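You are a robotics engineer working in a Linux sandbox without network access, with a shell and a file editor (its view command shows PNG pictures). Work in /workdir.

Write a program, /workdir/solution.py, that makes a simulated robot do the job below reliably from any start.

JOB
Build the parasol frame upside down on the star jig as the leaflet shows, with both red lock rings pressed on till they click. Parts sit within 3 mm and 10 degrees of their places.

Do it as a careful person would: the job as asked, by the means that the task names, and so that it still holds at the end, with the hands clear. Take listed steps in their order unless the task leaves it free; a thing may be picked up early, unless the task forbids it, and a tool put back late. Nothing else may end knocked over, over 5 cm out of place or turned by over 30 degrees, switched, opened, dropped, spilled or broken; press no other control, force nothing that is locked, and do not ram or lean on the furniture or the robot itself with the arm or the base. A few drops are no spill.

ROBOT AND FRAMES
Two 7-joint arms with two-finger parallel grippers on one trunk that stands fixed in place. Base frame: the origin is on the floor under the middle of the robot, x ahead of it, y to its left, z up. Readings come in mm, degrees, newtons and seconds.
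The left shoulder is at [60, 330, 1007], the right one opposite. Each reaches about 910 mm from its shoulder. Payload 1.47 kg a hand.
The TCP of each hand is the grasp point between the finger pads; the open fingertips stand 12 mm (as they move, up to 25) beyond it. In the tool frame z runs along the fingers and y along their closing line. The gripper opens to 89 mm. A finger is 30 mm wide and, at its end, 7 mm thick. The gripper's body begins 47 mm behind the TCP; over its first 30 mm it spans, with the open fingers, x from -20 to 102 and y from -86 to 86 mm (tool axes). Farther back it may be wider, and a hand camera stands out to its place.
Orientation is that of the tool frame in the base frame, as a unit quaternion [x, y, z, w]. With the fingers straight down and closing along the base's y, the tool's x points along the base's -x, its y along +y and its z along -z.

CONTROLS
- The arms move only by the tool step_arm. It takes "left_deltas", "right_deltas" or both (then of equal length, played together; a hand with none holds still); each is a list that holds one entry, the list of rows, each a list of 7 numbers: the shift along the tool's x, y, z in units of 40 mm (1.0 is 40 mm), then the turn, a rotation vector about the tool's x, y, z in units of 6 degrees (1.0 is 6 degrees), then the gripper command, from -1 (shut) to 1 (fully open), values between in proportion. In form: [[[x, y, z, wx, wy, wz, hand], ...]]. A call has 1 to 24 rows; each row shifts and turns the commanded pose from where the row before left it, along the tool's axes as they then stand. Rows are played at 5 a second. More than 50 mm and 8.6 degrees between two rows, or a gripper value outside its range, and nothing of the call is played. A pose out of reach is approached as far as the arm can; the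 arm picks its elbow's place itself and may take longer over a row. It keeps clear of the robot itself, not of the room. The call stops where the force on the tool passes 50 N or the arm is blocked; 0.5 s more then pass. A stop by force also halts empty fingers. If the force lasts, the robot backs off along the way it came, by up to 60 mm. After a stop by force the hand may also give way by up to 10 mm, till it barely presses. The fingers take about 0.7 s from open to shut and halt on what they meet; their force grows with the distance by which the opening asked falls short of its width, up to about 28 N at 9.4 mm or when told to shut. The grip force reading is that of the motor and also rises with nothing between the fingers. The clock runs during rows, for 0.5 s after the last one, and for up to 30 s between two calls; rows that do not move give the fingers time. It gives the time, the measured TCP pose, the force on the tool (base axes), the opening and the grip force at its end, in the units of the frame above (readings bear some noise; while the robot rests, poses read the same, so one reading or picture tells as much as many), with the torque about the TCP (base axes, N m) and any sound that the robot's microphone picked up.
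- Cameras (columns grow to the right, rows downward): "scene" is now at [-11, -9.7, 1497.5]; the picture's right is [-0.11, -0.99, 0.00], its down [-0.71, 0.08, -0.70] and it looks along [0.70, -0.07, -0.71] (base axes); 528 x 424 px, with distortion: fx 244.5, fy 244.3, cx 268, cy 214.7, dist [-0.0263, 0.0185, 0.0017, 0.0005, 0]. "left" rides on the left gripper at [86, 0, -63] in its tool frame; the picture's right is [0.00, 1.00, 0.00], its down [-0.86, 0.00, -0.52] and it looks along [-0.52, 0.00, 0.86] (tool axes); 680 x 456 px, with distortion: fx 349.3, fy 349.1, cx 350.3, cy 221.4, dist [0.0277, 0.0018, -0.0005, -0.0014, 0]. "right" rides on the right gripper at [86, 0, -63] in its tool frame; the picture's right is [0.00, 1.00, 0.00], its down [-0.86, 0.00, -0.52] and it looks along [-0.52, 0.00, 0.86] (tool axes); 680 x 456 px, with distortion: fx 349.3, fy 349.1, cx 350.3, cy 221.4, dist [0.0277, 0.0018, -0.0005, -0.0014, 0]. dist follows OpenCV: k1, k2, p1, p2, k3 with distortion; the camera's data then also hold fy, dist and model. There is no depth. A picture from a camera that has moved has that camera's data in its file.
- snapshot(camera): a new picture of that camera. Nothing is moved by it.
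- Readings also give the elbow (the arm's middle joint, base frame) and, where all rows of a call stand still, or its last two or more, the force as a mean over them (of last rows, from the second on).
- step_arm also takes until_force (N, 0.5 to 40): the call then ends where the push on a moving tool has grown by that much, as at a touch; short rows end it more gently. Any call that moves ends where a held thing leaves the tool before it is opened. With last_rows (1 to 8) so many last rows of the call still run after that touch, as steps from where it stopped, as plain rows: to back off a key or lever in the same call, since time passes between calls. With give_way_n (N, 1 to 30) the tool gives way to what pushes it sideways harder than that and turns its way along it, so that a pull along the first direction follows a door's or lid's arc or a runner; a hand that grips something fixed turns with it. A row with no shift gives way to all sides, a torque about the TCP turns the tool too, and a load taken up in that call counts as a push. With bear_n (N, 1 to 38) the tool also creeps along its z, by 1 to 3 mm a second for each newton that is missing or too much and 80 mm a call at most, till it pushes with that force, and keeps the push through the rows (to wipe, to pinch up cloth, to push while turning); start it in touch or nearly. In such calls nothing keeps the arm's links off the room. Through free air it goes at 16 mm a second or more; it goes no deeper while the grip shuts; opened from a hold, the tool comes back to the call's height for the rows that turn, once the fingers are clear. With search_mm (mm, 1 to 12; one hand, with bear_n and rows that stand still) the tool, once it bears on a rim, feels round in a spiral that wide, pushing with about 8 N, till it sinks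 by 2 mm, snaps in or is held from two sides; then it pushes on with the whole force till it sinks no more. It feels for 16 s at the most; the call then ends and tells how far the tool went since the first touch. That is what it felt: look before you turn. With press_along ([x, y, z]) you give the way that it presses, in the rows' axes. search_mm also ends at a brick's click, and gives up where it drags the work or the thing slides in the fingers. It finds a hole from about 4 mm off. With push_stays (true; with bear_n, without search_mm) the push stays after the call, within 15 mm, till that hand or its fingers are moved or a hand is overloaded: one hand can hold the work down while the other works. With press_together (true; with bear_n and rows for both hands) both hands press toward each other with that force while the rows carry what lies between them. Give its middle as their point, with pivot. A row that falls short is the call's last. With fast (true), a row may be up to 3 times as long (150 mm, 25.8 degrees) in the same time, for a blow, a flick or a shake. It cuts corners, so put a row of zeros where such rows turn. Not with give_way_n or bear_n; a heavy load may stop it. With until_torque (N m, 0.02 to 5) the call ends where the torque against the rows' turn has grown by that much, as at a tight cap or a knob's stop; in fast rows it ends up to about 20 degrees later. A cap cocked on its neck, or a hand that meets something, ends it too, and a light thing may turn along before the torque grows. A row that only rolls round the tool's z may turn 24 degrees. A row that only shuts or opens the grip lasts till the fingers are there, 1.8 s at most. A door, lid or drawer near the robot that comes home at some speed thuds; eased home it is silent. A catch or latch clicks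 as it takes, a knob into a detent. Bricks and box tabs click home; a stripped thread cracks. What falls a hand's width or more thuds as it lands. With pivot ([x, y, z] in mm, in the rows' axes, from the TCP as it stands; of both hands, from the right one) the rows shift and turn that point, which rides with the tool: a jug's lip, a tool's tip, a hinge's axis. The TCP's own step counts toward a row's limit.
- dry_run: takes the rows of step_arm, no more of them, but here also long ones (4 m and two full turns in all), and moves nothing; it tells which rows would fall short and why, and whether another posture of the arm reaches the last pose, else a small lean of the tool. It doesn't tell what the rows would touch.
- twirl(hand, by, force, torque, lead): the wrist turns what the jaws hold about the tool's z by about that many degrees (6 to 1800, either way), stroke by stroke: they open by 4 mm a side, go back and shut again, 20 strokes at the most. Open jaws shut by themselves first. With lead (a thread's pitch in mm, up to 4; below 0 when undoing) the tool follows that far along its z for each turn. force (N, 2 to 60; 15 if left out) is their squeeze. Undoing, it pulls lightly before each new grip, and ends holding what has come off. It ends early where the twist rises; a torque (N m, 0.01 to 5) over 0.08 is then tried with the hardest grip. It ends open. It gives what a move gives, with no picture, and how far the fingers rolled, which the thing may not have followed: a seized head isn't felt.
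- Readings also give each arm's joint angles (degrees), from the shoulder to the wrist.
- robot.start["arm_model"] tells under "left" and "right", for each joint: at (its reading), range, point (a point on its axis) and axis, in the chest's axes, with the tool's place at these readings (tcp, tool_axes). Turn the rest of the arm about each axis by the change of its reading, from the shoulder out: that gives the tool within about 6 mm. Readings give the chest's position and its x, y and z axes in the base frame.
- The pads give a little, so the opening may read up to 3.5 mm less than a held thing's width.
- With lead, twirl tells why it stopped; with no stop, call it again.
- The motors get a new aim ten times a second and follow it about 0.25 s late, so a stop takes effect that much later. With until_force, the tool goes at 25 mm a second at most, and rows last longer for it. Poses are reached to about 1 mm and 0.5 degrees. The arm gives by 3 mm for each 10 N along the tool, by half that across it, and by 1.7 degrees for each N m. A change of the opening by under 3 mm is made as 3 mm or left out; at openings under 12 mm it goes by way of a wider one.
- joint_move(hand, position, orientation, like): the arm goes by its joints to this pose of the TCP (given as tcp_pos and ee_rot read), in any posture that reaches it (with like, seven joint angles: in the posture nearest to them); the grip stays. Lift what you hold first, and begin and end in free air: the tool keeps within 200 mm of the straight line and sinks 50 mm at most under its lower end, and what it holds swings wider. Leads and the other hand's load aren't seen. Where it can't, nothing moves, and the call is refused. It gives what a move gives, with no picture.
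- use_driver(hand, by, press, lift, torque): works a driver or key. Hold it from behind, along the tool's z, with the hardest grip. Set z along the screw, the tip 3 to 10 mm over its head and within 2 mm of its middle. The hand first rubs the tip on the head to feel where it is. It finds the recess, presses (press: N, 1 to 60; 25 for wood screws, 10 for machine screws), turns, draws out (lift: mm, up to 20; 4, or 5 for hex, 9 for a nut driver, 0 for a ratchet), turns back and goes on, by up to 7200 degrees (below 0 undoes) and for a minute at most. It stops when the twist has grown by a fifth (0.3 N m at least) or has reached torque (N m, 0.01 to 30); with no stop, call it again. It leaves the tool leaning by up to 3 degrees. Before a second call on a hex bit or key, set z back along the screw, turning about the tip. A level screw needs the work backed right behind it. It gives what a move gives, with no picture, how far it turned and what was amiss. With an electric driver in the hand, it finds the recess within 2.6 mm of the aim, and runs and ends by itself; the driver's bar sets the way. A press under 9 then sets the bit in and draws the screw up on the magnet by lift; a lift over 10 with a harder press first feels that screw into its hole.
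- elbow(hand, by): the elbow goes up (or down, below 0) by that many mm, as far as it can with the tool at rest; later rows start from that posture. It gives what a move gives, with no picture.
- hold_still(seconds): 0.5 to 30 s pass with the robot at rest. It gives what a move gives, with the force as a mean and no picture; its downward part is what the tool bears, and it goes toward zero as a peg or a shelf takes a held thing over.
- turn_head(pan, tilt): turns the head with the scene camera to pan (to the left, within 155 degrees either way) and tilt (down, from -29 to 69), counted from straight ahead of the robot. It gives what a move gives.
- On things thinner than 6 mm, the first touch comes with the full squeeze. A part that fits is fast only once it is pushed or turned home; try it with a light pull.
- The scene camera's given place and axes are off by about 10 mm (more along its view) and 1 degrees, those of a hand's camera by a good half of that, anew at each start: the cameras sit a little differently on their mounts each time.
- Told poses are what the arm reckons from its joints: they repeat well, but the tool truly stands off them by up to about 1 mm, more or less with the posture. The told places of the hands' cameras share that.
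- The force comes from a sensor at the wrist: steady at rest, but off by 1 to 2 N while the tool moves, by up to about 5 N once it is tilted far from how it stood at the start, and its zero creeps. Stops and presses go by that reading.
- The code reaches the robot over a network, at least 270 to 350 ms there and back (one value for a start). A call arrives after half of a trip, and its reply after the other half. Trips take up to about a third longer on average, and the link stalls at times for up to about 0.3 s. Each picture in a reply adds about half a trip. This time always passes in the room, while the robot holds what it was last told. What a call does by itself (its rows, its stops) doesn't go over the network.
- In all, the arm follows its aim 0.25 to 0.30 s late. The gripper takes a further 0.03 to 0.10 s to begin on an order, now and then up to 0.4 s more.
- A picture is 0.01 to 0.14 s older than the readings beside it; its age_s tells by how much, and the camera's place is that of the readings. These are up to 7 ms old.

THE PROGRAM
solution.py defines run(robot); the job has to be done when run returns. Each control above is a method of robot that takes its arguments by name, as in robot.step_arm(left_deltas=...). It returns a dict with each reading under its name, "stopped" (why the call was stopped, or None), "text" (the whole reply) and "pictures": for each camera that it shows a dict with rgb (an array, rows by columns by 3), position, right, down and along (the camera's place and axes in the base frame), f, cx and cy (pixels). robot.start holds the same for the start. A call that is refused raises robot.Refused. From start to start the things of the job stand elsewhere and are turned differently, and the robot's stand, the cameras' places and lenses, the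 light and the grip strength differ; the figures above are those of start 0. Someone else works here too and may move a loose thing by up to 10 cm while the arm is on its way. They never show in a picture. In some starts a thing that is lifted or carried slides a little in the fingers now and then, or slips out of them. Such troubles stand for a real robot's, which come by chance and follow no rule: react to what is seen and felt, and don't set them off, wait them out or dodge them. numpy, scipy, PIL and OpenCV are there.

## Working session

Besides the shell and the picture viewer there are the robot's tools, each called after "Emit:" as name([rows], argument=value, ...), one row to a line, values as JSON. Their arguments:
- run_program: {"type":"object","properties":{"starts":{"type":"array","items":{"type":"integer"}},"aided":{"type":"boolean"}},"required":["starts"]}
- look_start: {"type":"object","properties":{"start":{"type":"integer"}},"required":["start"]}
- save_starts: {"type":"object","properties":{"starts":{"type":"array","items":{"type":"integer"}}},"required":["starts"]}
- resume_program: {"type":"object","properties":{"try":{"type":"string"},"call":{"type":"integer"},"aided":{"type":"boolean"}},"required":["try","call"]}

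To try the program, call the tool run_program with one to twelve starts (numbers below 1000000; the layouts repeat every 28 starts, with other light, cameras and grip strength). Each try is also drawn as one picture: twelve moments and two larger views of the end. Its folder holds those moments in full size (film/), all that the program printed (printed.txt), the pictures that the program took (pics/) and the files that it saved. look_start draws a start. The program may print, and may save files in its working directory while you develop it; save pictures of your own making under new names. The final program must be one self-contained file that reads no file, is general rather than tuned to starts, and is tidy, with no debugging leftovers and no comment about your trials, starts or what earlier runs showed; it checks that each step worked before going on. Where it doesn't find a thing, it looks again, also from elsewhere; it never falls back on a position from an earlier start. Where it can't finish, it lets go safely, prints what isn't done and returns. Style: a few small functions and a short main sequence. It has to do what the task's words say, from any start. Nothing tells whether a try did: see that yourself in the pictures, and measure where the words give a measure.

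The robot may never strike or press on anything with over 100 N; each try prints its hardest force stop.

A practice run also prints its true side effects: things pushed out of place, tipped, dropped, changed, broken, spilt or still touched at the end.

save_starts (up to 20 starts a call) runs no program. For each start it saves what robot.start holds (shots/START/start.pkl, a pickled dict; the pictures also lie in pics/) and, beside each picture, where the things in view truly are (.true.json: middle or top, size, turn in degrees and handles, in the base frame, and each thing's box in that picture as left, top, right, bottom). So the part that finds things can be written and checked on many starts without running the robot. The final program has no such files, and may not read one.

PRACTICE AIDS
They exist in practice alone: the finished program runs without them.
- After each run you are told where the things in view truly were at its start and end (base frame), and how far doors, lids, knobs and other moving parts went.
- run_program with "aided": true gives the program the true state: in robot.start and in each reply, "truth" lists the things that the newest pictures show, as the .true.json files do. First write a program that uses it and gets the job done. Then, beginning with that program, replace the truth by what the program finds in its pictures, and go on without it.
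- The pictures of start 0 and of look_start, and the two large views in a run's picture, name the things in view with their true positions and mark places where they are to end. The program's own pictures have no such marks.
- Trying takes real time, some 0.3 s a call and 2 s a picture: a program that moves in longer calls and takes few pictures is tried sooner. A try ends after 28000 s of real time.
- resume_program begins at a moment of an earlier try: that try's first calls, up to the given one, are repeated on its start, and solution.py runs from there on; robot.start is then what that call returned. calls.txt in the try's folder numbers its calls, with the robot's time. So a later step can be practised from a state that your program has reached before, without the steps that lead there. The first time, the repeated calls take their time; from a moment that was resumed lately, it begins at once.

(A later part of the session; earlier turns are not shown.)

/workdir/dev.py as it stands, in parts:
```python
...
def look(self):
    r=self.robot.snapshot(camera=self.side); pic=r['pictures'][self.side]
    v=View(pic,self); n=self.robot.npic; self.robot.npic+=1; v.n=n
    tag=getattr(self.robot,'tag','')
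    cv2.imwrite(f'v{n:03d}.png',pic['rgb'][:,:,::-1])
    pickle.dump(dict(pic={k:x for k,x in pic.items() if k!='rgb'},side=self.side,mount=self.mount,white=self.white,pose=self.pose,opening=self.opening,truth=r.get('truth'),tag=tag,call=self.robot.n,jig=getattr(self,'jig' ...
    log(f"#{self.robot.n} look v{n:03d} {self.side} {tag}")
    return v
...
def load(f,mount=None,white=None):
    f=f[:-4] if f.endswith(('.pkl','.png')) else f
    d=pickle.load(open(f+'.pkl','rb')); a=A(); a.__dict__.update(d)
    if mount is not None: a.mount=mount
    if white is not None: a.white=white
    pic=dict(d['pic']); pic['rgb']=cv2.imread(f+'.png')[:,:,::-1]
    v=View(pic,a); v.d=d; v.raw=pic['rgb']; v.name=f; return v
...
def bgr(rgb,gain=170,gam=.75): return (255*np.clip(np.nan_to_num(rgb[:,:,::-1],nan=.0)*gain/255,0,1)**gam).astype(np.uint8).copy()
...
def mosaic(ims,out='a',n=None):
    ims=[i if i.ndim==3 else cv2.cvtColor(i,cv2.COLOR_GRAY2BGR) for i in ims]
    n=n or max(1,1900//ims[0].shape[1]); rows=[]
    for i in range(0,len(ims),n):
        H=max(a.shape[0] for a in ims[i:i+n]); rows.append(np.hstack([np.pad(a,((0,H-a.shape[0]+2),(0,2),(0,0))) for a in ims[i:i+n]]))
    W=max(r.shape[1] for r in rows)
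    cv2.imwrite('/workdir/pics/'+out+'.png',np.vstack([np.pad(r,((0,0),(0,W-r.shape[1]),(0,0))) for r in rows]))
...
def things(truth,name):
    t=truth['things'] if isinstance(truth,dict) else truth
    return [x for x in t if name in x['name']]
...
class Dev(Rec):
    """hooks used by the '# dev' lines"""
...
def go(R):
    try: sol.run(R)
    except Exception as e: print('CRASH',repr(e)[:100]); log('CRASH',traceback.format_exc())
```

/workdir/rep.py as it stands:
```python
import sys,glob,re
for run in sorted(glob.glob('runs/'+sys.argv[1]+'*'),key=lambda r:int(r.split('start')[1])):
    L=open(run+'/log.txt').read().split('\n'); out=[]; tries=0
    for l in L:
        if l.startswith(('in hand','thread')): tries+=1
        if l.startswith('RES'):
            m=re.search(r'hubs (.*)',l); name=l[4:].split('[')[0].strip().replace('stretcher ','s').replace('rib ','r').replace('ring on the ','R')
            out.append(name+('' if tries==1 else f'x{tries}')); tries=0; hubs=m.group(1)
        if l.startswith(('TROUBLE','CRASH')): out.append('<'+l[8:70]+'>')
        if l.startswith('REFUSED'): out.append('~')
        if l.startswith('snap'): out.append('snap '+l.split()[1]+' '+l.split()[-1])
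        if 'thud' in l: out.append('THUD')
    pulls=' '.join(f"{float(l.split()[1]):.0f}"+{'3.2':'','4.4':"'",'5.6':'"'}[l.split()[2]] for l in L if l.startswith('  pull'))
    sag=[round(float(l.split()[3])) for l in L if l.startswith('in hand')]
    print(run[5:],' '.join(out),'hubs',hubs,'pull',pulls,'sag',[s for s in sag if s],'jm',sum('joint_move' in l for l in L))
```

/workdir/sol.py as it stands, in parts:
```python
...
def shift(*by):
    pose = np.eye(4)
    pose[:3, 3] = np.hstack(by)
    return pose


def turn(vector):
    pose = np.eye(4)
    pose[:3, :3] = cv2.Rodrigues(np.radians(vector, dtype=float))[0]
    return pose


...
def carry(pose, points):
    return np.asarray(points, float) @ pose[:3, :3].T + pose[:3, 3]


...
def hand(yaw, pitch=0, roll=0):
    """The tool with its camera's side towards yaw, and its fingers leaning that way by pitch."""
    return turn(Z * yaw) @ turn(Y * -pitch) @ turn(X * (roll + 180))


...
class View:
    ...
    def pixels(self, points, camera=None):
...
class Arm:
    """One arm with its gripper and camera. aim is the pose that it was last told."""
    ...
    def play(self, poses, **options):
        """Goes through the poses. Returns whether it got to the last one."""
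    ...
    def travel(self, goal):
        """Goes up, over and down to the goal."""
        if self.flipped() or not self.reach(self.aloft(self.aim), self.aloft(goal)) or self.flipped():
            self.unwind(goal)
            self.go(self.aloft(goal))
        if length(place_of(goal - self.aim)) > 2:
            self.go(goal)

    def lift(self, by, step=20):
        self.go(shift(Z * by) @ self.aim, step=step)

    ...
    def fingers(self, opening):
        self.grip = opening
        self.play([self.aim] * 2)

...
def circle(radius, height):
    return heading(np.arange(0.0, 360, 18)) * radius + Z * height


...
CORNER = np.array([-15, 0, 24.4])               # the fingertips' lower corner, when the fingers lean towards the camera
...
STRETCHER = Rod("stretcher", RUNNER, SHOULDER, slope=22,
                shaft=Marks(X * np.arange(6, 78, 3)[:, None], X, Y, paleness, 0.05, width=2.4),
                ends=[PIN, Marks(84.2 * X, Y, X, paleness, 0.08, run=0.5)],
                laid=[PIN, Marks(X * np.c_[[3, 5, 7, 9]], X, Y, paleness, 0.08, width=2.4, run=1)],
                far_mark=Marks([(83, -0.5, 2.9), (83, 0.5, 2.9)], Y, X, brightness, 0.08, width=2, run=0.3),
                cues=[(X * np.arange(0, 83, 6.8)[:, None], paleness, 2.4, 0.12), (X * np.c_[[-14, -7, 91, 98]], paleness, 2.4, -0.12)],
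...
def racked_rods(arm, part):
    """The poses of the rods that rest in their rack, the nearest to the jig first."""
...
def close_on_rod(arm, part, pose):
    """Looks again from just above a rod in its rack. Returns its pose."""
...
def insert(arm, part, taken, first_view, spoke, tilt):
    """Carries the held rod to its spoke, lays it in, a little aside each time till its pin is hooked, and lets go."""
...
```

```bash
cd /workdir; python3 rep.py 034; grep -n "RES runner" runs/034_start18/log.txt; sed -n '/RES runner/,$p' runs/034_start18/log.txt | cut -c1-220 | head -70
```

```text
034_start9 notch r1 r2 r3 r4 r5 r6 Rnotchx4 snap True 15.5] ~ runner s1 s2 s3 s4 s5 s6 Rrunner snap True 18.6] hubs [1, 2] pull 3 3 8 3 3 4 6 3 5 6 4' 4 sag [-2] jm 7
034_start18 notch r1 r2 r3 r4 r5 r6 Rnotch snap True 20.6] runner <stretcher the fingers met something on their way down> <stretcher its place is out of reach> <stretcher its place is out of reach> <stretcher the fingers met something on their way down> <stretcher the fingers are empty> <stretcher the fingers are empty> <stretcher its place is out of reach> <stretcher the fingers met something on their way down> hubs [-2, 1] pull 4' 4 5 3 3 3' sag [2] jm 4
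034_start23 notch r1x2 r2 r3 r4x2 r5 r6 Rnotch snap True 18.2] runner s1 s2 s3 s4 s5 s6 Rrunner snap True 19.1] hubs [0, -2] pull 2" 3 3 8 2" 3 3" 3 8 3 4 8 4 4 sag [-4, -4, -4] jm 2
034_start27 ~ notchx3 r1 r2 r3 r4 r5 r6 Rnotchx3 snap True 16.6] runner s1 s2 s3 s4 s5 s6 Rrunner snap True 19.1] hubs [0, 0] pull 5 3 3 3 4 5 10 3 3 8 4 4 sag [] jm 4
398:RES runner [([665.0, -114.0, 826.0], -89.0, 0, [808.0, 844.0])] hubs [-2, 1]
RES runner [([665.0, -114.0, 826.0], -89.0, 0, [808.0, 844.0])] hubs [-2, 1]
CHECK runner 311
#312 step_arm right n=13  t=635.9 [597.1, -428.4, 977.1] F [-0.4, 0.3, -0.5] w 88.9 gf 0.0 j [8, -3, -18, 131, -1, 21, 0]  
#313 look v076 right find stretcher
plan [ -38.97    0.     -6.15 -169.14    0.    -61.56] [ 0.  0.  0.  0. -2.  0.]
#314 step_arm right n=8  t=640.4 [687.8, -333.4, 924.2] F [-0.5, 0.4, -0.6] w 32.0 gf 0.1 j [9, 16, -9, 124, 0, 1, 4]  
#315 step_arm right n=6  t=642.4 [687.7, -333.5, 826.3] F [-0.4, 0.4, -0.6] w 32.0 gf 0.1 j [6, 29, -6, 124, 1, -14, 4]  
#316 look v077 right pre stretcher
pre [-0.61 -0.61  0.    0.    0.    0.18] (1.0, 1.0)
#317 step_arm right n=4  t=644.6 [686.9, -333.3, 801.9] F [-0.4, 0.4, -0.6] w 14.8 gf 0.1 j [5, 33, -5, 124, 1, -17, 4]  
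#318 step_arm right n=7 {'until_force': 3} t=646.8 [687.1, -334.0, 790.4] F [-0.6, 0.0, -0.2] w 14.8 gf 0.0 j [5, 35, -5, 123, 0, -18, 4] stopped in row 7 (right hand): the force on the tool changed 
TROUBLE stretcher the fingers met something on their way down
#319 step_arm right n=2  t=648.4 [686.2, -333.6, 790.5] F [-0.2, 0.1, -0.6] w 24.8 gf 0.0 j [5, 35, -5, 124, 1, -18, 4]  
#320 step_arm right n=10  t=651.3 [686.3, -333.0, 924.9] F [-0.2, 0.5, -0.8] w 24.8 gf 0.0 j [9, 16, -9, 124, 0, 0, 4]  
#321 step_arm right n=9  t=654.5 [626.7, -127.6, 977.5] F [-0.4, 0.5, -0.7] w 88.9 gf 0.1 j [20, 7, -1, 119, 0, 22, 1]  
#322 look v078 right check
#323 step_arm right n=6  t=657.1 [664.3, -106.7, 927.4] F [-0.4, 0.2, -0.4] w 88.9 gf 0.1 j [20, 19, 0, 113, 0, 18, 0]  
#324 look v079 right after stretcher 0
on_spoke [1.3  4.71 1.48] [0.5] [0]
#325 step_arm right n=6  t=659.6 [601.0, -51.3, 927.6] F [-0.5, 0.4, -0.5] w 88.9 gf 0.1 j [25, 13, 2, 121, -2, 15, 2]  
#326 look v080 right after stretcher 0
on_spoke [ 0.  0. -0.] [0.   0.17] [0, 0]
#327 step_arm right n=8  t=662.6 [677.7, -180.5, 928.7] F [-0.4, 0.7, -0.7] w 88.9 gf 0.0 j [16, 17, -2, 114, 2, 18, -1]  
#328 look v081 right after stretcher 0
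on_spoke [-7.49 -4.46 42.98] [0.5 0.  0. ] [0, 0, 0]
hub_yaw 0.6440152962364891
TROUBLE stretcher its place is out of reach
#329 step_arm right n=2  t=664.8 [677.6, -180.6, 928.4] F [-0.4, 0.7, -0.5] w 88.9 gf 0.1 j [16, 17, -2, 114, 2, 18, -1]  
#330 step_arm right n=2  t=666.0 [677.6, -180.6, 928.5] F [-0.2, 0.5, -0.5] w 88.9 gf 0.0 j [16, 17, -2, 114, 2, 18, -1]  
#331 step_arm right n=6  t=668.0 [626.7, -127.9, 977.6] F [-0.1, 0.3, -0.6] w 88.9 gf 0.0 j [19, 7, 0, 120, 0, 22, 1]  
#332 look v082 right check
#333 step_arm right n=6  t=670.6 [664.5, -107.0, 928.3] F [-0.5, 0.5, -0.6] w 88.9 gf 0.1 j [20, 19, 1, 112, 0, 18, 0]  
#334 look v083 right after stretcher 0
on_spoke [1.38 4.57 1.54] [0.33] [0]
#335 step_arm right n=6  t=673.2 [601.3, -51.3, 927.9] F [-0.6, 0.4, -0.4] w 88.9 gf 0.1 j [24, 13, 4, 121, -2, 15, 1]  
#336 look v084 right after stretcher 0
on_spoke [ 0.  0. -0.] [0.   0.17] [0, 0]
#337 step_arm right n=8  t=676.2 [678.2, -181.1, 928.3] F [-0.6, 0.4, -0.2] w 88.9 gf 0.1 j [15, 17, -1, 114, 1, 18, -1]  
#338 look v085 right after stretcher 0
on_spoke [-7.42 -4.24 42.92] [0.5 0.  0. ] [0, 0, 0]
hub_yaw 0.46808441596863304
TROUBLE stretcher its place is out of reach
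#339 step_arm right n=2  t=678.3 [678.0, -180.8, 928.3] F [-0.4, 0.6, -0.4] w 88.9 gf 0.1 j [15, 17, -1, 114, 1, 17, -1]  
#340 step_arm right n=2  t=679.5 [678.0, -180.8, 928.3] F [-0.4, 0.7, -0.3] w 88.9 gf 0.1 j [15, 17, -1, 114, 1, 17, -1]  
#341 step_arm right n=6  t=681.6 [626.3, -128.3, 978.2] F [-0.6, 0.7, -0.7] w 88.9 gf 0.1 j [18, 7, 1, 120, 0, 22, 0]  
#342 look v086 right check
#343 step_arm right n=6  t=684.1 [664.3, -107.3, 928.7] F [-0.6, 0.5, -0.3] w 88.9 gf 0.1 j [19, 18, 2, 113, -1, 18, 1]  
#344 look v087 right after stretcher 0
on_spoke [ 1.95 -3.54  1.44] [0.33] [0]
#345 step_arm right n=6  t=686.7 [601.3, -51.7, 928.2] F [-0.3, 0.5, -0.6] w 88.9 gf 0.1 j [23, 13, 4, 121, -3, 15, 2]  
#346 look v088 right after stretcher 0
on_spoke [-2.21 -3.79 18.04] [0.5  0.17] [0, 0]
#347 step_arm right n=8  t=689.8 [678.1, -181.0, 928.3] F [-0.4, 0.2, -0.6] w 88.9 gf 0.1 j [14, 17, -1, 114, 0, 18, 0]  
#348 look v089 right after stretcher 0
on_spoke [-0. -0.  0.] [0.   0.17 0.  ] [0, 0, 0]
hub_yaw 0.4278730204830907
#349 step_arm right n=10  t=693.4 [594.1, -427.9, 977.6] F [-0.4, 0.5, -0.6] w 88.9 gf 0.1 j [2, -4, -13, 132, -1, 21, 1]  
#350 look v090 right find stretcher
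plan [ -38.97    0.     -6.15 -169.14    0.    -61.56] [ 0.  0.  0.  0. -2.  0.]
#351 step_arm right n=8  t=697.9 [686.8, -333.0, 925.0] F [-0.5, 0.6, -0.4] w 31.7 gf 0.0 j [10, 16, -10, 124, -4, 1, 8]  
#352 step_arm right n=6  t=699.9 [686.6, -333.6, 826.7] F [-0.5, 0.3, -0.5] w 31.7 gf 0.0 j [7, 29, -8, 125, -3, -14, 8]  
#353 look v091 right pre stretcher
pre [-0.44 -0.75  0.    0.    0.    0.15] (1.0, 1.0)
#354 step_arm right n=4  t=702.2 [686.4, -333.5, 801.8] F [-0.4, 0.2, -0.6] w 14.8 gf 0.0 j [7, 33, -8, 124, -3, -17, 8]  
#355 step_arm right n=7 {'until_force': 3} t=704.2 [686.4, -333.6, 789.9] F [-0.8, 0.1, -0.2] w 14.8 gf 0.1 j [6, 35, -7, 124, -3, -18, 8] stopped in row 6 (right hand): the force on the tool changed 
TROUBLE stretcher the fingers met something on their way down
#356 step_arm right n=2  t=705.7 [686.4, -333.7, 790.1] F [-0.4, -0.2, -0.2] w 24.8 gf 0.0 j [6, 35, -7, 124, -3, -18, 8]  
#357 step_arm right n=10  t=708.5 [686.5, -333.8, 925.3] F [-0.4, 0.8, -0.7] w 24.8 gf 0.0 j [8, 16, -9, 124, -4, 0, 7]  
#358 step_arm right n=9  t=711.7 [627.7, -128.2, 978.3] F [-0.2, 0.7, -0.8] w 88.6 gf 0.0 j [17, 7, 2, 119, -2, 23, 2]  
#359 look v092 right check
```

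```bash
cd /workdir && python3 - <<'E'
from dev import *
r='runs/034_start18/'
ims=[cv2.imread(r+f'v{n:03d}.png') for n in (76,77)]
mosaic(ims)
d=pickle.load(open(r+'v076.pkl','rb'))
for t in things(d['truth'],''):
    if 'rib' not in t['name']: print(t['name'],t['centre'],t.get('size'),t['yaw'],t.get('foot_top_z'))
E
sed -n '/#359 look/,$p' runs/034_start18/log.txt | grep -v "look v" | cut -c1-200 | grep -n -B3 "TROUBLE" | head -50
```

```text
star jig [665.0, -115.0, 797.0] [320.0, 281.0, 114.0] -90.0 [740.0, 854.0]
wide notch [665.0, -115.0, 770.0] [33.0, 33.0, 20.0] 148.0 [760.0, 780.0]
wide runner [665.0, -114.0, 826.0] [33.0, 33.0, 36.0] -89.0 [808.0, 844.0]
silver stretcher [694.0, -334.0, 761.0] [86.0, 7.0, 4.0] -3.0 [759.0, 763.0]
silver stretcher [693.0, -360.0, 761.0] [86.0, 7.0, 4.0] -3.0 [759.0, 763.0]
silver stretcher [691.0, -386.0, 761.0] [86.0, 7.0, 4.0] -3.0 [759.0, 763.0]
silver stretcher [690.0, -412.0, 761.0] [86.0, 7.0, 4.0] -3.0 [759.0, 763.0]
silver stretcher [688.0, -438.0, 761.0] [86.0, 7.0, 4.0] -3.0 [759.0, 763.0]
silver stretcher [687.0, -464.0, 761.0] [86.0, 7.0, 4.0] -3.0 [759.0, 763.0]
red lock ring [665.0, -115.0, 775.0] [33.0, 33.0, 8.0] 26.0 [771.0, 779.0]
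11-#368 step_arm right n=4  t=727.5 [713.6, -88.5, 852.7] F [-0.2, 0.5, -0.2] w 15.1 gf 0.0 j [17, 52, 6, 58, -3, 67, -12]  
12-#369 step_arm right n=7 {'until_force': 3} t=729.7 [714.1, -88.4, 831.7] F [-0.3, 0.5, -0.4] w 15.1 gf 0.0 j [17, 54, 6, 60, -3, 65, -12]  
13-#370 step_arm right n=2  t=731.2 [714.2, -88.4, 832.2] F [-0.3, 0.3, -0.8] w 0.0 gf 21.8 j [17, 54, 6, 60, -3, 65, -12]  
14:TROUBLE stretcher the fingers are empty
--
28-#383 step_arm right n=4  t=754.2 [715.0, -88.9, 854.3] F [-0.4, 0.7, -0.5] w 15.1 gf 0.0 j [17, 56, 6, 51, -4, 73, -12]  
29-#384 step_arm right n=7 {'until_force': 3} t=756.5 [714.4, -88.8, 833.9] F [-0.3, 0.8, -0.6] w 15.1 gf 0.1 j [17, 57, 6, 53, -4, 70, -12]  
30-#385 step_arm right n=2  t=757.9 [714.4, -88.7, 833.8] F [-0.3, 0.7, -0.4] w 0.0 gf 20.5 j [17, 57, 6, 53, -4, 70, -12]  
31:TROUBLE stretcher the fingers are empty
--
39-#394 step_arm right n=8  t=773.2 [678.3, -181.0, 928.1] F [-0.3, 0.6, -0.5] w 88.6 gf 0.0 j [11, 17, 3, 114, -2, 18, 1]  
40-on_spoke [-7.76 -4.56 44.32] [0.5 0.  0. ] [0, 0, 0]
41-hub_yaw 0.5662880811251298
42:TROUBLE stretcher its place is out of reach
--
58-pre [-0.53 -0.78  0.    0.    0.    0.28] (1.0, 1.0)
59-#413 step_arm right n=4  t=803.5 [686.0, -333.8, 801.9] F [-0.1, 0.4, -0.6] w 15.1 gf 0.0 j [7, 33, -8, 124, -6, -17, 11]  
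60-#414 step_arm right n=7 {'until_force': 3} t=805.6 [686.9, -334.4, 790.0] F [-0.2, 0.6, -0.8] w 15.1 gf 0.0 j [7, 35, -8, 123, -6, -18, 11] stopped in row 6 (right hand): the force on the tool changed
61:TROUBLE stretcher the fingers met something on their way down
```

View /workdir/pics/a.png

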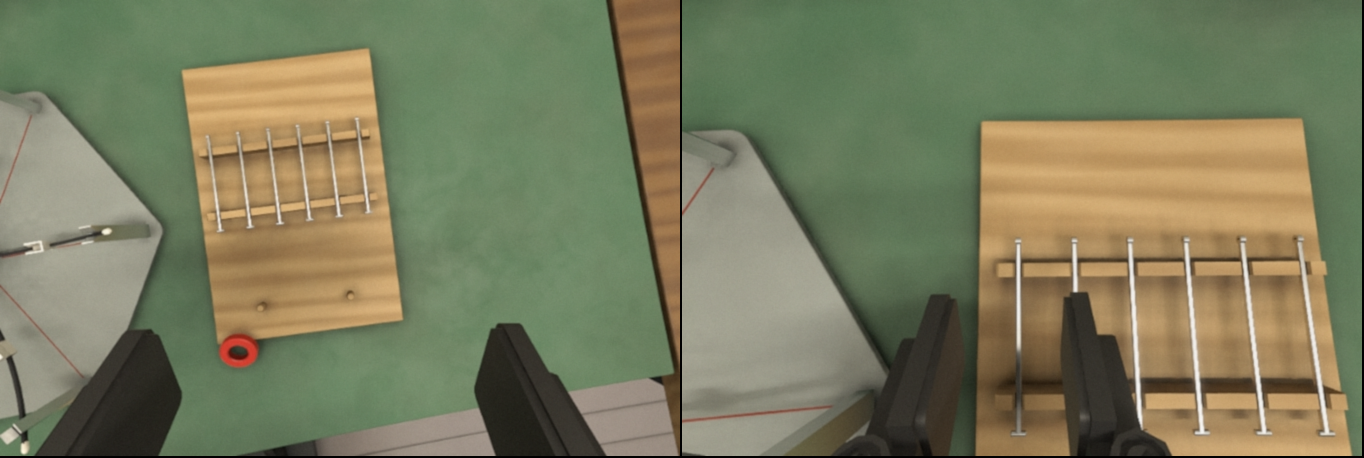

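```bash
cd /workdir && cat t_plan.py | head -40; ls shots | head -40; ls shots/18 shots/18/pics
```

```text
from dev import *
class Rb: start={s+k:v for s in('left','right') for k,v in {'_tcp_pos':[0,0,0],'_ee_rot':[0,1,0,0],'_width':0,'_ft_force':[0,0,0],'_joint angles':[0]*7}.items()}
L,R=Arm(Rb,'left'),Arm(Rb,'right')
for s in range(28):
    T=[]
    for f in glob.glob(f'shots/{s}/pics/*.true.json'):
        t=json.load(open(f)); T+=t['things'] if isinstance(t,dict) else t
    j=[t for t in T if 'jig' in t['name']][0]
    jig=shift(j['centre'][:2],745.8)@turn(Z*wrap(j['yaw']+30,60)); L.jig=R.jig=jig
    out=[]
    for arm,part in ((L,RIB),(R,STRETCHER)):
        rods=[shift(t['centre'][:2],745.8+part.rest)@turn(Z*t['yaw'])@shift(-(75.5 if part is RIB else 41.5),0,0) for t in T if t['name'].endswith(part.name)]
        rods.sort(key=lambda p:length(place_of(p-jig)))
        arm.racked=[carry(p,part.rack) for p in rods]
        tops=obstacles(arm); p=rods[0]
        held,tilt=rod_grip(arm,part,p,0); g=p@inv(held); tp=tops[tops[:,2]>carry(g,CORNER)[2]+25]
        lean=[]
        for k in range(6):
            seat=jig@rod_seat(part,k); middle,across=carry(seat,35*X),seat[:3,1]
            for aside in np.array([0,80,-80])*np.copysign(1,across@(arm.shoulder-middle)):
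                vp=arm.viewpoint(middle+aside*across-abs(aside)/3*heading(arm.azimuth(middle)),225); lean.append(180-tilt_of(vp))
        out.append(f"{part.name[:3]} d={length(place_of(p@shift(part.middle)-jig)):.0f} pitch {180-tilt_of(g):.0f} clr {clearance(g,15,tp):.0f} pre {clearance(shift(Z*45)@g,32,tp):.0f} lean {max(lean):.0f}")
    print(s,j['centre'][:2],round(j['yaw']),' | '.join(out))
0
1
10
11
12
13
14
15
16
17
18
19
2
20
21
22
23
24
25
26
27
3
4
5
6
7
8
9
shots/18:
pics
start.pkl

shots/18/pics:
000_left.json
000_left.png
000_left.true.json
000_right.json
000_right.png
000_right.true.json
000_scene.json
000_scene.png
000_scene.true.json
```

```bash
cd /workdir && cat > solution.py <<'E'
import sys; sys.path.insert(0,'/workdir')
from dev import *
def run(robot):
    R=Dev(robot); L,Rt=Arm(R,'left'),Arm(R,'right')
    import pickle
    n,ds=pickle.load(open('/workdir/runs/034_start18/runner.ck','rb'))
    for a,d in zip((L,Rt),ds): a.__dict__.update({k:d[k] for k in('mount','white','jig')})
    Rt.grip=15
    print(Rt.pose)
    T=np.array([670,-290,815.])
    for yaw,pitch,dist in ((-20,62,260),):
        pass
    L.travel(shift(470,-60,900)@hand(-50,40))
    L.look()
    L.go(shift(500,-200,860)@hand(-30,50))
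    L.look()
    cv2.imwrite('scene.png',robot.snapshot(camera='scene')['pictures']['scene']['rgb'][:,:,::-1])
E
grep -n "" runs/034_start18/calls.txt | sed -n 316,322p | cut -c1-200
```

```text
316:316 642.8 s snapshot
317:317 644.6 s step_arm
318:318 646.8 s step_arm
319:319 648.4 s step_arm
320:320 651.3 s step_arm
321:321 654.5 s step_arm
322:322 654.8 s snapshot
```

```bash
cd /workdir && python3 t_plan.py
```

```text
0 [615.0, -65.0] -90 rib d=204 pitch 30 clr 11 pre 24 lean 31 | str d=229 pitch 30 clr 41 pre 61 lean 31
1 [565.0, -65.0] -90 rib d=250 pitch 20 clr 11 pre 20 lean 31 | str d=205 pitch 30 clr 21 pre 43 lean 31
2 [665.0, 35.0] -90 rib d=217 pitch 30 clr 11 pre 24 lean 31 | str d=237 pitch 40 clr 52 pre 55 lean 31
3 [565.0, -115.0] -90 rib d=220 pitch 25 clr 11 pre 22 lean 31 | str d=251 pitch 30 clr 53 pre 77 lean 31
4 [515.0, -65.0] -90 rib d=227 pitch 10 clr 13 pre 16 lean 31 | str d=264 pitch 30 clr 63 pre 75 lean 31
5 [446.0, 35.0] 98 rib d=249 pitch 10 clr 13 pre 16 lean 31 | str d=254 pitch 30 clr 60 pre 72 lean 31
6 [515.0, -15.0] -90 rib d=244 pitch 10 clr 13 pre 16 lean 31 | str d=218 pitch 30 clr 21 pre 44 lean 31
7 [615.0, -65.0] -90 rib d=206 pitch 30 clr 11 pre 24 lean 31 | str d=208 pitch 30 clr 37 pre 55 lean 31
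8 [515.0, -15.0] -90 rib d=227 pitch 10 clr 13 pre 16 lean 31 | str d=219 pitch 30 clr 43 pre 58 lean 31
9 [665.0, -65.0] -90 rib d=227 pitch 30 clr 11 pre 24 lean 31 | str d=246 pitch 35 clr 52 pre 64 lean 31
10 [665.0, -65.0] -90 rib d=215 pitch 30 clr 11 pre 24 lean 31 | str d=235 pitch 35 clr 50 pre 59 lean 31
11 [577.0, -9.0] -172 rib d=227 pitch 15 clr 11 pre 17 lean 31 | str d=222 pitch 40 clr 1 pre 13 lean 31
12 [565.0, 35.0] -90 rib d=227 pitch 10 clr 13 pre 16 lean 31 | str d=261 pitch 30 clr 70 pre 91 lean 31
13 [415.0, -15.0] -90 rib d=210 pitch 10 clr 13 pre 16 lean 31 | str d=272 pitch 20 clr 78 pre 87 lean 31
14 [615.0, 85.0] -90 rib d=221 pitch 10 clr 12 pre 15 lean 31 | str d=233 pitch 40 clr 28 pre 49 lean 31
15 [565.0, 35.0] -90 rib d=246 pitch 10 clr 13 pre 16 lean 31 | str d=212 pitch 30 clr 30 pre 50 lean 31
16 [615.0, -115.0] -90 rib d=219 pitch 30 clr 11 pre 24 lean 31 | str d=237 pitch 30 clr 45 pre 55 lean 31
17 [665.0, -15.0] -90 rib d=208 pitch 30 clr 11 pre 24 lean 31 | str d=216 pitch 40 clr 18 pre 34 lean 31
18 [665.0, -115.0] -90 rib d=220 pitch 25 clr 11 pre 22 lean 31 | str d=222 pitch 30 clr 46 pre 58 lean 31
19 [565.0, 85.0] -90 rib d=218 pitch 10 clr 13 pre 16 lean 31 | str d=223 pitch 30 clr 27 pre 42 lean 31
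20 [615.0, -65.0] -90 rib d=227 pitch 30 clr 11 pre 24 lean 31 | str d=231 pitch 30 clr 43 pre 64 lean 31
21 [565.0, -15.0] -90 rib d=204 pitch 10 clr 13 pre 16 lean 31 | str d=224 pitch 30 clr 24 pre 42 lean 31
22 [615.0, -15.0] -90 rib d=227 pitch 25 clr 11 pre 22 lean 31 | str d=221 pitch 30 clr 41 pre 57 lean 31
23 [715.0, -15.0] -90 rib d=214 pitch 20 clr 11 pre 19 lean 31 | str d=226 pitch 40 clr 29 pre 44 lean 31
24 [615.0, -15.0] -90 rib d=246 pitch 25 clr 11 pre 22 lean 31 | str d=223 pitch 30 clr 46 pre 62 lean 31
25 [615.0, -15.0] -90 rib d=227 pitch 25 clr 11 pre 22 lean 31 | str d=209 pitch 30 clr 36 pre 41 lean 31
26 [565.0, 35.0] -90 rib d=227 pitch 10 clr 13 pre 16 lean 31 | str d=213 pitch 30 clr 32 pre 50 lean 31
27 [665.0, 85.0] -90 rib d=221 pitch 25 clr 11 pre 22 lean 31 | str d=224 pitch 40 clr 55 pre 51 lean 31
```

Emit:
resume_program(try="034_start18", call=318, aided=true)

```text
start 18: the program ran to its end; ended at 657 s after 6 calls; force stops 0; side effects: none; picture: runs/035_start18/film.png
truly, at the start (base frame, mm): star jig middle [665.0, -115.0, 797.0], turned -90.0 degrees; wide notch middle [540.0, 99.0, 759.0], turned 143.0 degrees; wide runner middle [560.0, -466.0, 767.0], turned -108.0 degrees; curved rib middle [671.0, 233.0, 785.0], turned 1.0 degrees; silver stretcher middle [694.0, -334.0, 761.0], turned -3.0 degrees; curved rib middle [672.0, 207.0, 785.0], turned 1.0 degrees; silver stretcher middle [693.0, -360.0, 761.0], turned -3.0 degrees; curved rib middle [672.0, 181.0, 785.0], turned 1.0 degrees; silver stretcher middle [691.0, -386.0, 761.0], turned -3.0 degrees; curved rib middle [673.0, 155.0, 785.0], turned 1.0 degrees; silver stretcher middle [690.0, -412.0, 761.0], turned -3.0 degrees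; curved rib middle [673.0, 129.0, 785.0], turned 1.0 degrees; silver stretcher middle [688.0, -438.0, 761.0], turned -3.0 degrees; curved rib middle [674.0, 103.0, 785.0], turned 1.0 degrees; silver stretcher middle [687.0, -464.0, 761.0], turned -3.0 degrees; red lock ring middle [673.0, 144.0, 753.0], turned 47.0 degrees
truly, at the end (base frame, mm): star jig middle [665.0, -115.0, 797.0], turned -90.0 degrees; wide notch middle [665.0, -114.0, 770.0], turned 148.0 degrees; wide runner middle [665.0, -114.0, 826.0], turned -89.0 degrees; curved rib middle [738.0, -157.0, 792.0], turned -30.0 degrees; silver stretcher middle [694.0, -334.0, 761.0], turned -3.0 degrees; curved rib middle [665.0, -199.0, 792.0], turned -89.0 degrees; silver stretcher middle [693.0, -360.0, 761.0], turned -3.0 degrees; curved rib middle [591.0, -157.0, 792.0], turned -150.0 degrees; silver stretcher middle [691.0, -386.0, 761.0], turned -3.0 degrees; curved rib middle [591.0, -72.0, 792.0], turned 150.0 degrees; silver stretcher middle [690.0, -412.0, 761.0], turned -3.0 degrees; curved rib middle [665.0, -29.0, 793.0], turned 90.0 degrees; silver stretcher middle [688.0, -438.0, 761.0], turned -3.0 degrees; curved rib middle [739.0, -72.0, 792.0], turned 30.0 degrees; silver stretcher middle [687.0, -464.0, 761.0], turned -3.0 degrees; red lock ring middle [665.0, -114.0, 775.0], turned 26.0 degrees
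[[   0.76   -0.05    0.64  687.1 ]
 [  -0.04   -1.     -0.03 -333.9 ]
 [   0.64   -0.     -0.76  790.4 ]
 [   0.      0.      0.      1.  ]]
```

```bash
cd /workdir && sed -i "s/wrap(j\['yaw'\]+30,60)/wrap(j['yaw'],60)/" t_plan.py && python3 t_plan.py | sed 's/ lean 31//g'; python3 - <<'E'
from dev import *
r='runs/035_start18/'
mosaic([cv2.imread(r+f) for f in('v000.png','v001.png','scene.png')])
E
```

```text
0 [615.0, -65.0] -90 rib d=204 pitch 30 clr 9 pre 24 | str d=229 pitch 30 clr 10 pre 22
1 [565.0, -65.0] -90 rib d=250 pitch 20 clr 11 pre 20 | str d=205 pitch 35 clr 7 pre 10
2 [665.0, 35.0] -90 rib d=217 pitch 30 clr 11 pre 24 | str d=237 pitch 40 clr 18 pre 31
3 [565.0, -115.0] -90 rib d=220 pitch 30 clr 11 pre 24 | str d=251 pitch 30 clr 25 pre 41
4 [515.0, -65.0] -90 rib d=227 pitch 10 clr 13 pre 16 | str d=264 pitch 30 clr 29 pre 52
5 [446.0, 35.0] 98 rib d=249 pitch 10 clr 13 pre 16 | str d=254 pitch 30 clr 24 pre 42
6 [515.0, -15.0] -90 rib d=244 pitch 10 clr 13 pre 16 | str d=218 pitch 30 clr 22 pre 25
7 [615.0, -65.0] -90 rib d=206 pitch 30 clr 6 pre 17 | str d=208 pitch 35 clr 9 pre 9
8 [515.0, -15.0] -90 rib d=227 pitch 10 clr 13 pre 16 | str d=219 pitch 30 clr 10 pre 18
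9 [665.0, -65.0] -90 rib d=227 pitch 30 clr 11 pre 24 | str d=246 pitch 30 clr 17 pre 42
10 [665.0, -65.0] -90 rib d=215 pitch 30 clr 11 pre 24 | str d=235 pitch 30 clr 11 pre 36
11 [577.0, -9.0] -172 rib d=227 pitch 10 clr 13 pre 16 | str d=222 pitch 30 clr 47 pre 62
12 [565.0, 35.0] -90 rib d=227 pitch 10 clr 13 pre 16 | str d=261 pitch 30 clr 34 pre 46
13 [415.0, -15.0] -90 rib d=210 pitch 10 clr 13 pre 16 | str d=272 pitch 20 clr 54 pre 68
14 [615.0, 85.0] -90 rib d=221 pitch 15 clr 11 pre 17 | str d=233 pitch 40 clr 22 pre 30
15 [565.0, 35.0] -90 rib d=246 pitch 10 clr 13 pre 16 | str d=212 pitch 30 clr 12 pre 15
16 [615.0, -115.0] -90 rib d=219 pitch 30 clr 10 pre 24 | str d=237 pitch 30 clr 27 pre 38
17 [665.0, -15.0] -90 rib d=208 pitch 30 clr 8 pre 24 | str d=216 pitch 40 clr 36 pre 31
18 [665.0, -115.0] -90 rib d=220 pitch 15 clr 11 pre 17 | str d=222 pitch 40 clr 2 pre 14
19 [565.0, 85.0] -90 rib d=218 pitch 10 clr 13 pre 16 | str d=223 pitch 30 clr 30 pre 28
20 [615.0, -65.0] -90 rib d=227 pitch 30 clr 11 pre 24 | str d=231 pitch 30 clr 9 pre 23
21 [565.0, -15.0] -90 rib d=204 pitch 10 clr 7 pre 15 | str d=224 pitch 30 clr 28 pre 29
22 [615.0, -15.0] -90 rib d=227 pitch 25 clr 11 pre 22 | str d=221 pitch 30 clr 12 pre 21
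23 [715.0, -15.0] -90 rib d=214 pitch 20 clr 11 pre 19 | str d=226 pitch 40 clr 24 pre 28
24 [615.0, -15.0] -90 rib d=246 pitch 25 clr 11 pre 22 | str d=223 pitch 30 clr 9 pre 20
25 [615.0, -15.0] -90 rib d=227 pitch 25 clr 11 pre 22 | str d=209 pitch 20 clr 5 pre 28
26 [565.0, 35.0] -90 rib d=227 pitch 10 clr 13 pre 16 | str d=213 pitch 30 clr 15 pre 18
27 [665.0, 85.0] -90 rib d=221 pitch 25 clr 11 pre 22 | str d=224 pitch 40 clr 8 pre 24
```

View /workdir/pics/a.png

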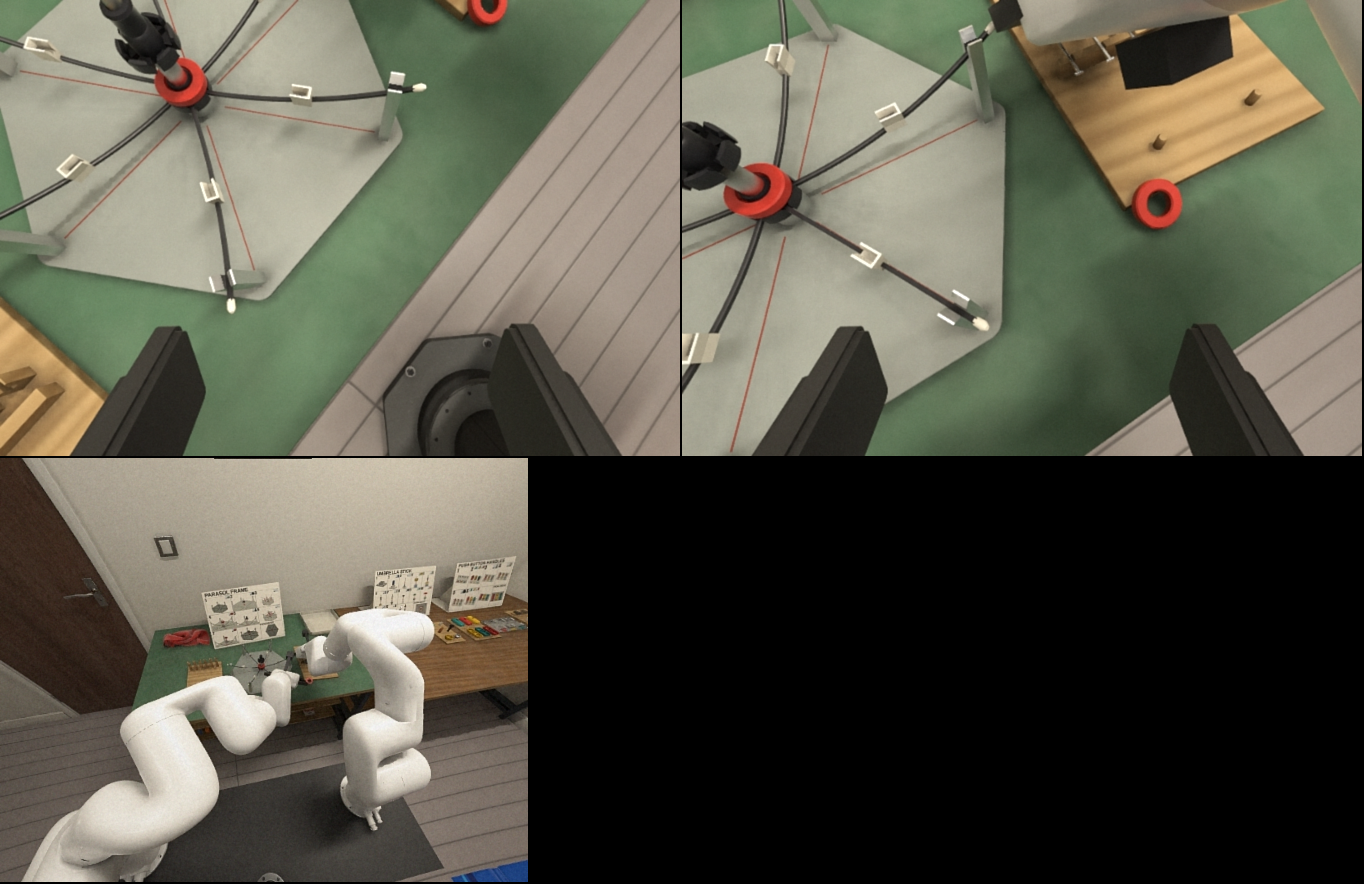

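```bash
cd /workdir && cat > solution.py <<'E'
import sys; sys.path.insert(0,'/workdir')
from dev import *
def run(robot):
    R=Dev(robot); L,Rt=Arm(R,'left'),Arm(R,'right')
    import pickle
    n,ds=pickle.load(open('/workdir/runs/034_start18/runner.ck','rb'))
    for a,d in zip((L,Rt),ds): a.__dict__.update({k:d[k] for k in('mount','white','jig')})
    Rt.grip=15
    P=Rt.pose; pickle.dump(P,open('rp0.pkl','wb'))
    L.travel(shift(580,-130,900)@hand(-65,75))
    L.look()
    L.go(shift(580,-100,1000)@hand(-65,75))
    Rt.go(shift(Z*200)@P)
    Rt.go(shift(560,-170,1000)@hand(90,0))
    L.go(shift(560,20,1000)@hand(-90,90))
    L.go(shift(560,10,960)@hand(-90,115))
    for g in (15,0,32,45):
        Rt.fingers(g); Rt.play([Rt.aim]*2); L.robot.extra=(Rt.pose,Rt.opening)
        L.look()
E
```

```text
(no output)
```

Emit:
resume_program(try="034_start18", call=318, aided=false)

```text
start 18: the program crashed; ended at 673 s after 12 calls; force stops 0; side effects: none; picture: runs/036_start18/film.png
truly, at the start (base frame, mm): star jig middle [665.0, -115.0, 797.0], turned -90.0 degrees; wide notch middle [540.0, 99.0, 759.0], turned 143.0 degrees; wide runner middle [560.0, -466.0, 767.0], turned -108.0 degrees; curved rib middle [671.0, 233.0, 785.0], turned 1.0 degrees; silver stretcher middle [694.0, -334.0, 761.0], turned -3.0 degrees; curved rib middle [672.0, 207.0, 785.0], turned 1.0 degrees; silver stretcher middle [693.0, -360.0, 761.0], turned -3.0 degrees; curved rib middle [672.0, 181.0, 785.0], turned 1.0 degrees; silver stretcher middle [691.0, -386.0, 761.0], turned -3.0 degrees; curved rib middle [673.0, 155.0, 785.0], turned 1.0 degrees; silver stretcher middle [690.0, -412.0, 761.0], turned -3.0 degrees; curved rib middle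 [673.0, 129.0, 785.0], turned 1.0 degrees; silver stretcher middle [688.0, -438.0, 761.0], turned -3.0 degrees; curved rib middle [674.0, 103.0, 785.0], turned 1.0 degrees; silver stretcher middle [687.0, -464.0, 761.0], turned -3.0 degrees; red lock ring middle [673.0, 144.0, 753.0], turned 47.0 degrees
truly, at the end (base frame, mm): star jig middle [665.0, -115.0, 797.0], turned -90.0 degrees; wide notch middle [665.0, -114.0, 770.0], turned 148.0 degrees; wide runner middle [665.0, -114.0, 826.0], turned -89.0 degrees; curved rib middle [738.0, -157.0, 792.0], turned -30.0 degrees; silver stretcher middle [694.0, -334.0, 761.0], turned -3.0 degrees; curved rib middle [665.0, -199.0, 792.0], turned -90.0 degrees; silver stretcher middle [693.0, -360.0, 761.0], turned -3.0 degrees; curved rib middle [591.0, -157.0, 792.0], turned -150.0 degrees; silver stretcher middle [691.0, -386.0, 761.0], turned -3.0 degrees; curved rib middle [591.0, -72.0, 792.0], turned 150.0 degrees; silver stretcher middle [690.0, -412.0, 761.0], turned -3.0 degrees; curved rib middle [665.0, -29.0, 793.0], turned 90.0 degrees; silver stretcher middle [688.0, -438.0, 761.0], turned -3.0 degrees; curved rib middle [739.0, -72.0, 792.0], turned 30.0 degrees; silver stretcher middle [687.0, -464.0, 761.0], turned -3.0 degrees; red lock ring middle [665.0, -114.0, 775.0], turned 26.0 degrees
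Traceback (most recent call last):
  File "solution.py", line 18, in run
    Rt.fingers(g); Rt.play([Rt.aim]*2); L.robot.extra=(Rt.pose,Rt.opening)
    ~~~~~~~~~~^^^
  File "/workdir/sol.py", line 327, in fingers
    self.play([self.aim] * 2)
    ~~~~~~~~~^^^^^^^^^^^^^^^^
  File "/workdir/sol.py", line 240, in play
    raise Trouble("the fingers are empty")
sol.Trouble: the fingers are empty
```

```bash
cd /workdir && python3 - <<'E'
from dev import *
r='runs/036_start18/'
v0,v1=load(r+'v000'),load(r+'v001')
P0=pickle.load(open(r+'rp0.pkl','rb')); P1,o=v1.d['extra']
print(o,P1.round(2))
ims=[]
for v,P in ((v0,P0),(v1,P1)):
    im=cv2.resize(bgr(v.rgb,gam=.5),None,fx=1.4,fy=1.4,interpolation=cv2.INTER_CUBIC)
    for y in range(-70,71,10):
        for z in range(-80,31,10):
            q=v.pixels(carry(P,[15,y,z]))*1.4+.2
            cv2.circle(im,tuple(np.rint(q).astype(int)),2,(0,0,255) if y==0 or z==0 else (0,255,255),-1)
    ims.append(im)
mosaic(ims,n=2)
E
```

```text
14.8 [[  -0.     1.    -0.   559.5]
 [   1.     0.    -0.  -169.5]
 [  -0.    -0.    -1.   999.2]
 [   0.     0.     0.     1. ]]
```

View /workdir/pics/a.png

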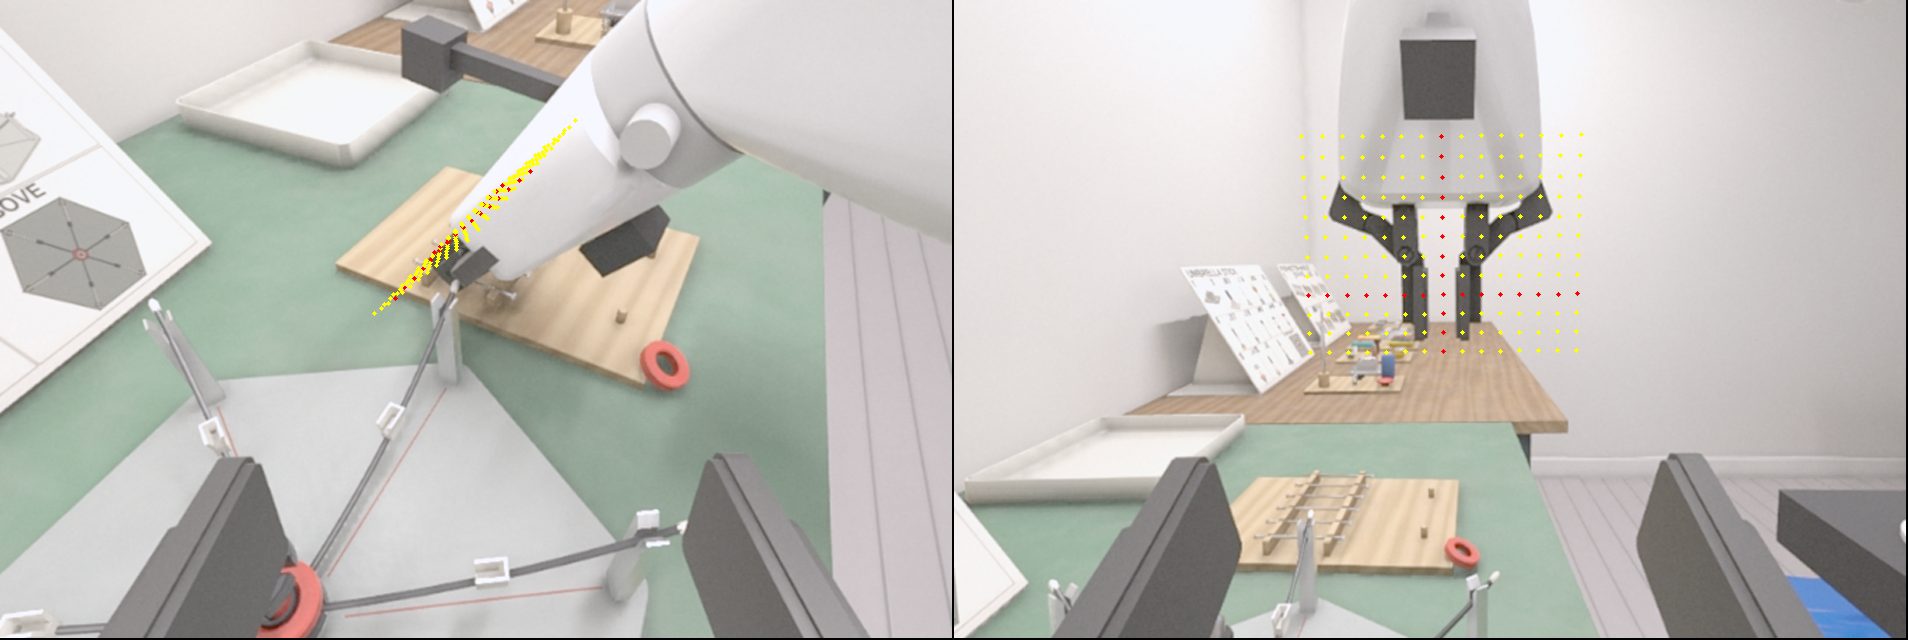

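```bash
cd /workdir && cat > solution.py <<'E'
import sys; sys.path.insert(0,'/workdir')
from dev import *
def run(robot):
    R=Dev(robot); L,Rt=Arm(R,'left'),Arm(R,'right')
    import pickle
    n,ds=pickle.load(open('/workdir/runs/034_start18/runner.ck','rb'))
    for a,d in zip((L,Rt),ds): a.__dict__.update({k:d[k] for k in('mount','white','jig','racked')})
    Rt.grip=15; Rt.lift(60)
    pose=racked_rods(Rt,STRETCHER)[2]
    grip=shift(38,0,0)@turn(X*25)@shift(0,0,-8)@hand(0,30)@shift(-CORNER)
    Rt.grip=32; Rt.travel(shift(Z*45)@pose@grip)
    pose=close_on_rod(Rt,STRETCHER,pose); Rt.grip=12
    Rt.go(pose@shift(38,0,0)@turn(X*25)@shift(0,0,12)@hand(0,30)@shift(-CORNER))
    Rt.go(pose@shift(38,0,0)@turn(X*25)@shift(0,0,-6)@hand(0,30)@shift(-CORNER),step=3)
    Rt.fingers(0); Rt.look(); print(Rt.opening)
    Rt.lift(100); Rt.look()
    Rt.go(shift(560,-170,1000)@hand(-90,30))
    Rt.look()
    L.go(shift(560,100,1000)@hand(-90,90))
    L.go(shift(560,-50,935)@hand(-90,115))
    L.look()
E
```

```text
(no output)
```

Emit:
resume_program(try="034_start18", call=318, aided=false)

```text
start 18: the program crashed; ended at 659 s after 6 calls; force stops 0; side effects: none; picture: runs/037_start18/film.png
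truly, at the start (base frame, mm): star jig middle [665.0, -115.0, 797.0], turned -90.0 degrees; wide notch middle [540.0, 99.0, 759.0], turned 143.0 degrees; wide runner middle [560.0, -466.0, 767.0], turned -108.0 degrees; curved rib middle [671.0, 233.0, 785.0], turned 1.0 degrees; silver stretcher middle [694.0, -334.0, 761.0], turned -3.0 degrees; curved rib middle [672.0, 207.0, 785.0], turned 1.0 degrees; silver stretcher middle [693.0, -360.0, 761.0], turned -3.0 degrees; curved rib middle [672.0, 181.0, 785.0], turned 1.0 degrees; silver stretcher middle [691.0, -386.0, 761.0], turned -3.0 degrees; curved rib middle [673.0, 155.0, 785.0], turned 1.0 degrees; silver stretcher middle [690.0, -412.0, 761.0], turned -3.0 degrees; curved rib middle [673.0, 129.0, 785.0], turned 1.0 degrees; silver stretcher middle [688.0, -438.0, 761.0], turned -3.0 degrees; curved rib middle [674.0, 103.0, 785.0], turned 1.0 degrees; silver stretcher middle [687.0, -464.0, 761.0], turned -3.0 degrees; red lock ring middle [673.0, 144.0, 753.0], turned 47.0 degrees
truly, at the end (base frame, mm): star jig middle [665.0, -115.0, 797.0], turned -90.0 degrees; wide notch middle [665.0, -114.0, 770.0], turned 148.0 degrees; wide runner middle [665.0, -114.0, 826.0], turned -89.0 degrees; curved rib middle [738.0, -157.0, 792.0], turned -30.0 degrees; silver stretcher middle [694.0, -334.0, 761.0], turned -3.0 degrees; curved rib middle [665.0, -199.0, 792.0], turned -90.0 degrees; silver stretcher middle [693.0, -360.0, 761.0], turned -3.0 degrees; curved rib middle [591.0, -157.0, 792.0], turned -150.0 degrees; silver stretcher middle [691.0, -386.0, 761.0], turned -3.0 degrees; curved rib middle [591.0, -72.0, 792.0], turned 150.0 degrees; silver stretcher middle [690.0, -412.0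, 761.0], turned -3.0 degrees; curved rib middle [665.0, -29.0, 793.0], turned 90.0 degrees; silver stretcher middle [688.0, -438.0, 761.0], turned -3.0 degrees; curved rib middle [739.0, -72.0, 792.0], turned 30.0 degrees; silver stretcher middle [687.0, -464.0, 761.0], turned -3.0 degrees; red lock ring middle [665.0, -114.0, 775.0], turned 26.0 degrees
Traceback (most recent call last):
  File "solution.py", line 12, in run
    pose=close_on_rod(Rt,STRETCHER,pose); Rt.grip=12
  File "/workdir/sol.py", line 1040, in close_on_rod
    raise Trouble("it has moved")
sol.Trouble: it has moved
```

```bash
cd /workdir && python3 - <<'E'
from dev import *
r='runs/037_start18/'
fs=sorted(glob.glob(r+'v*.png'))
ims=[cv2.resize(cv2.imread(f)[100:400,200:500],None,fx=2,fy=2,interpolation=cv2.INTER_CUBIC) for f in fs[-4:] if 'v004' not in f]
mosaic(ims,n=3)
E
```

```text
(no output)
```

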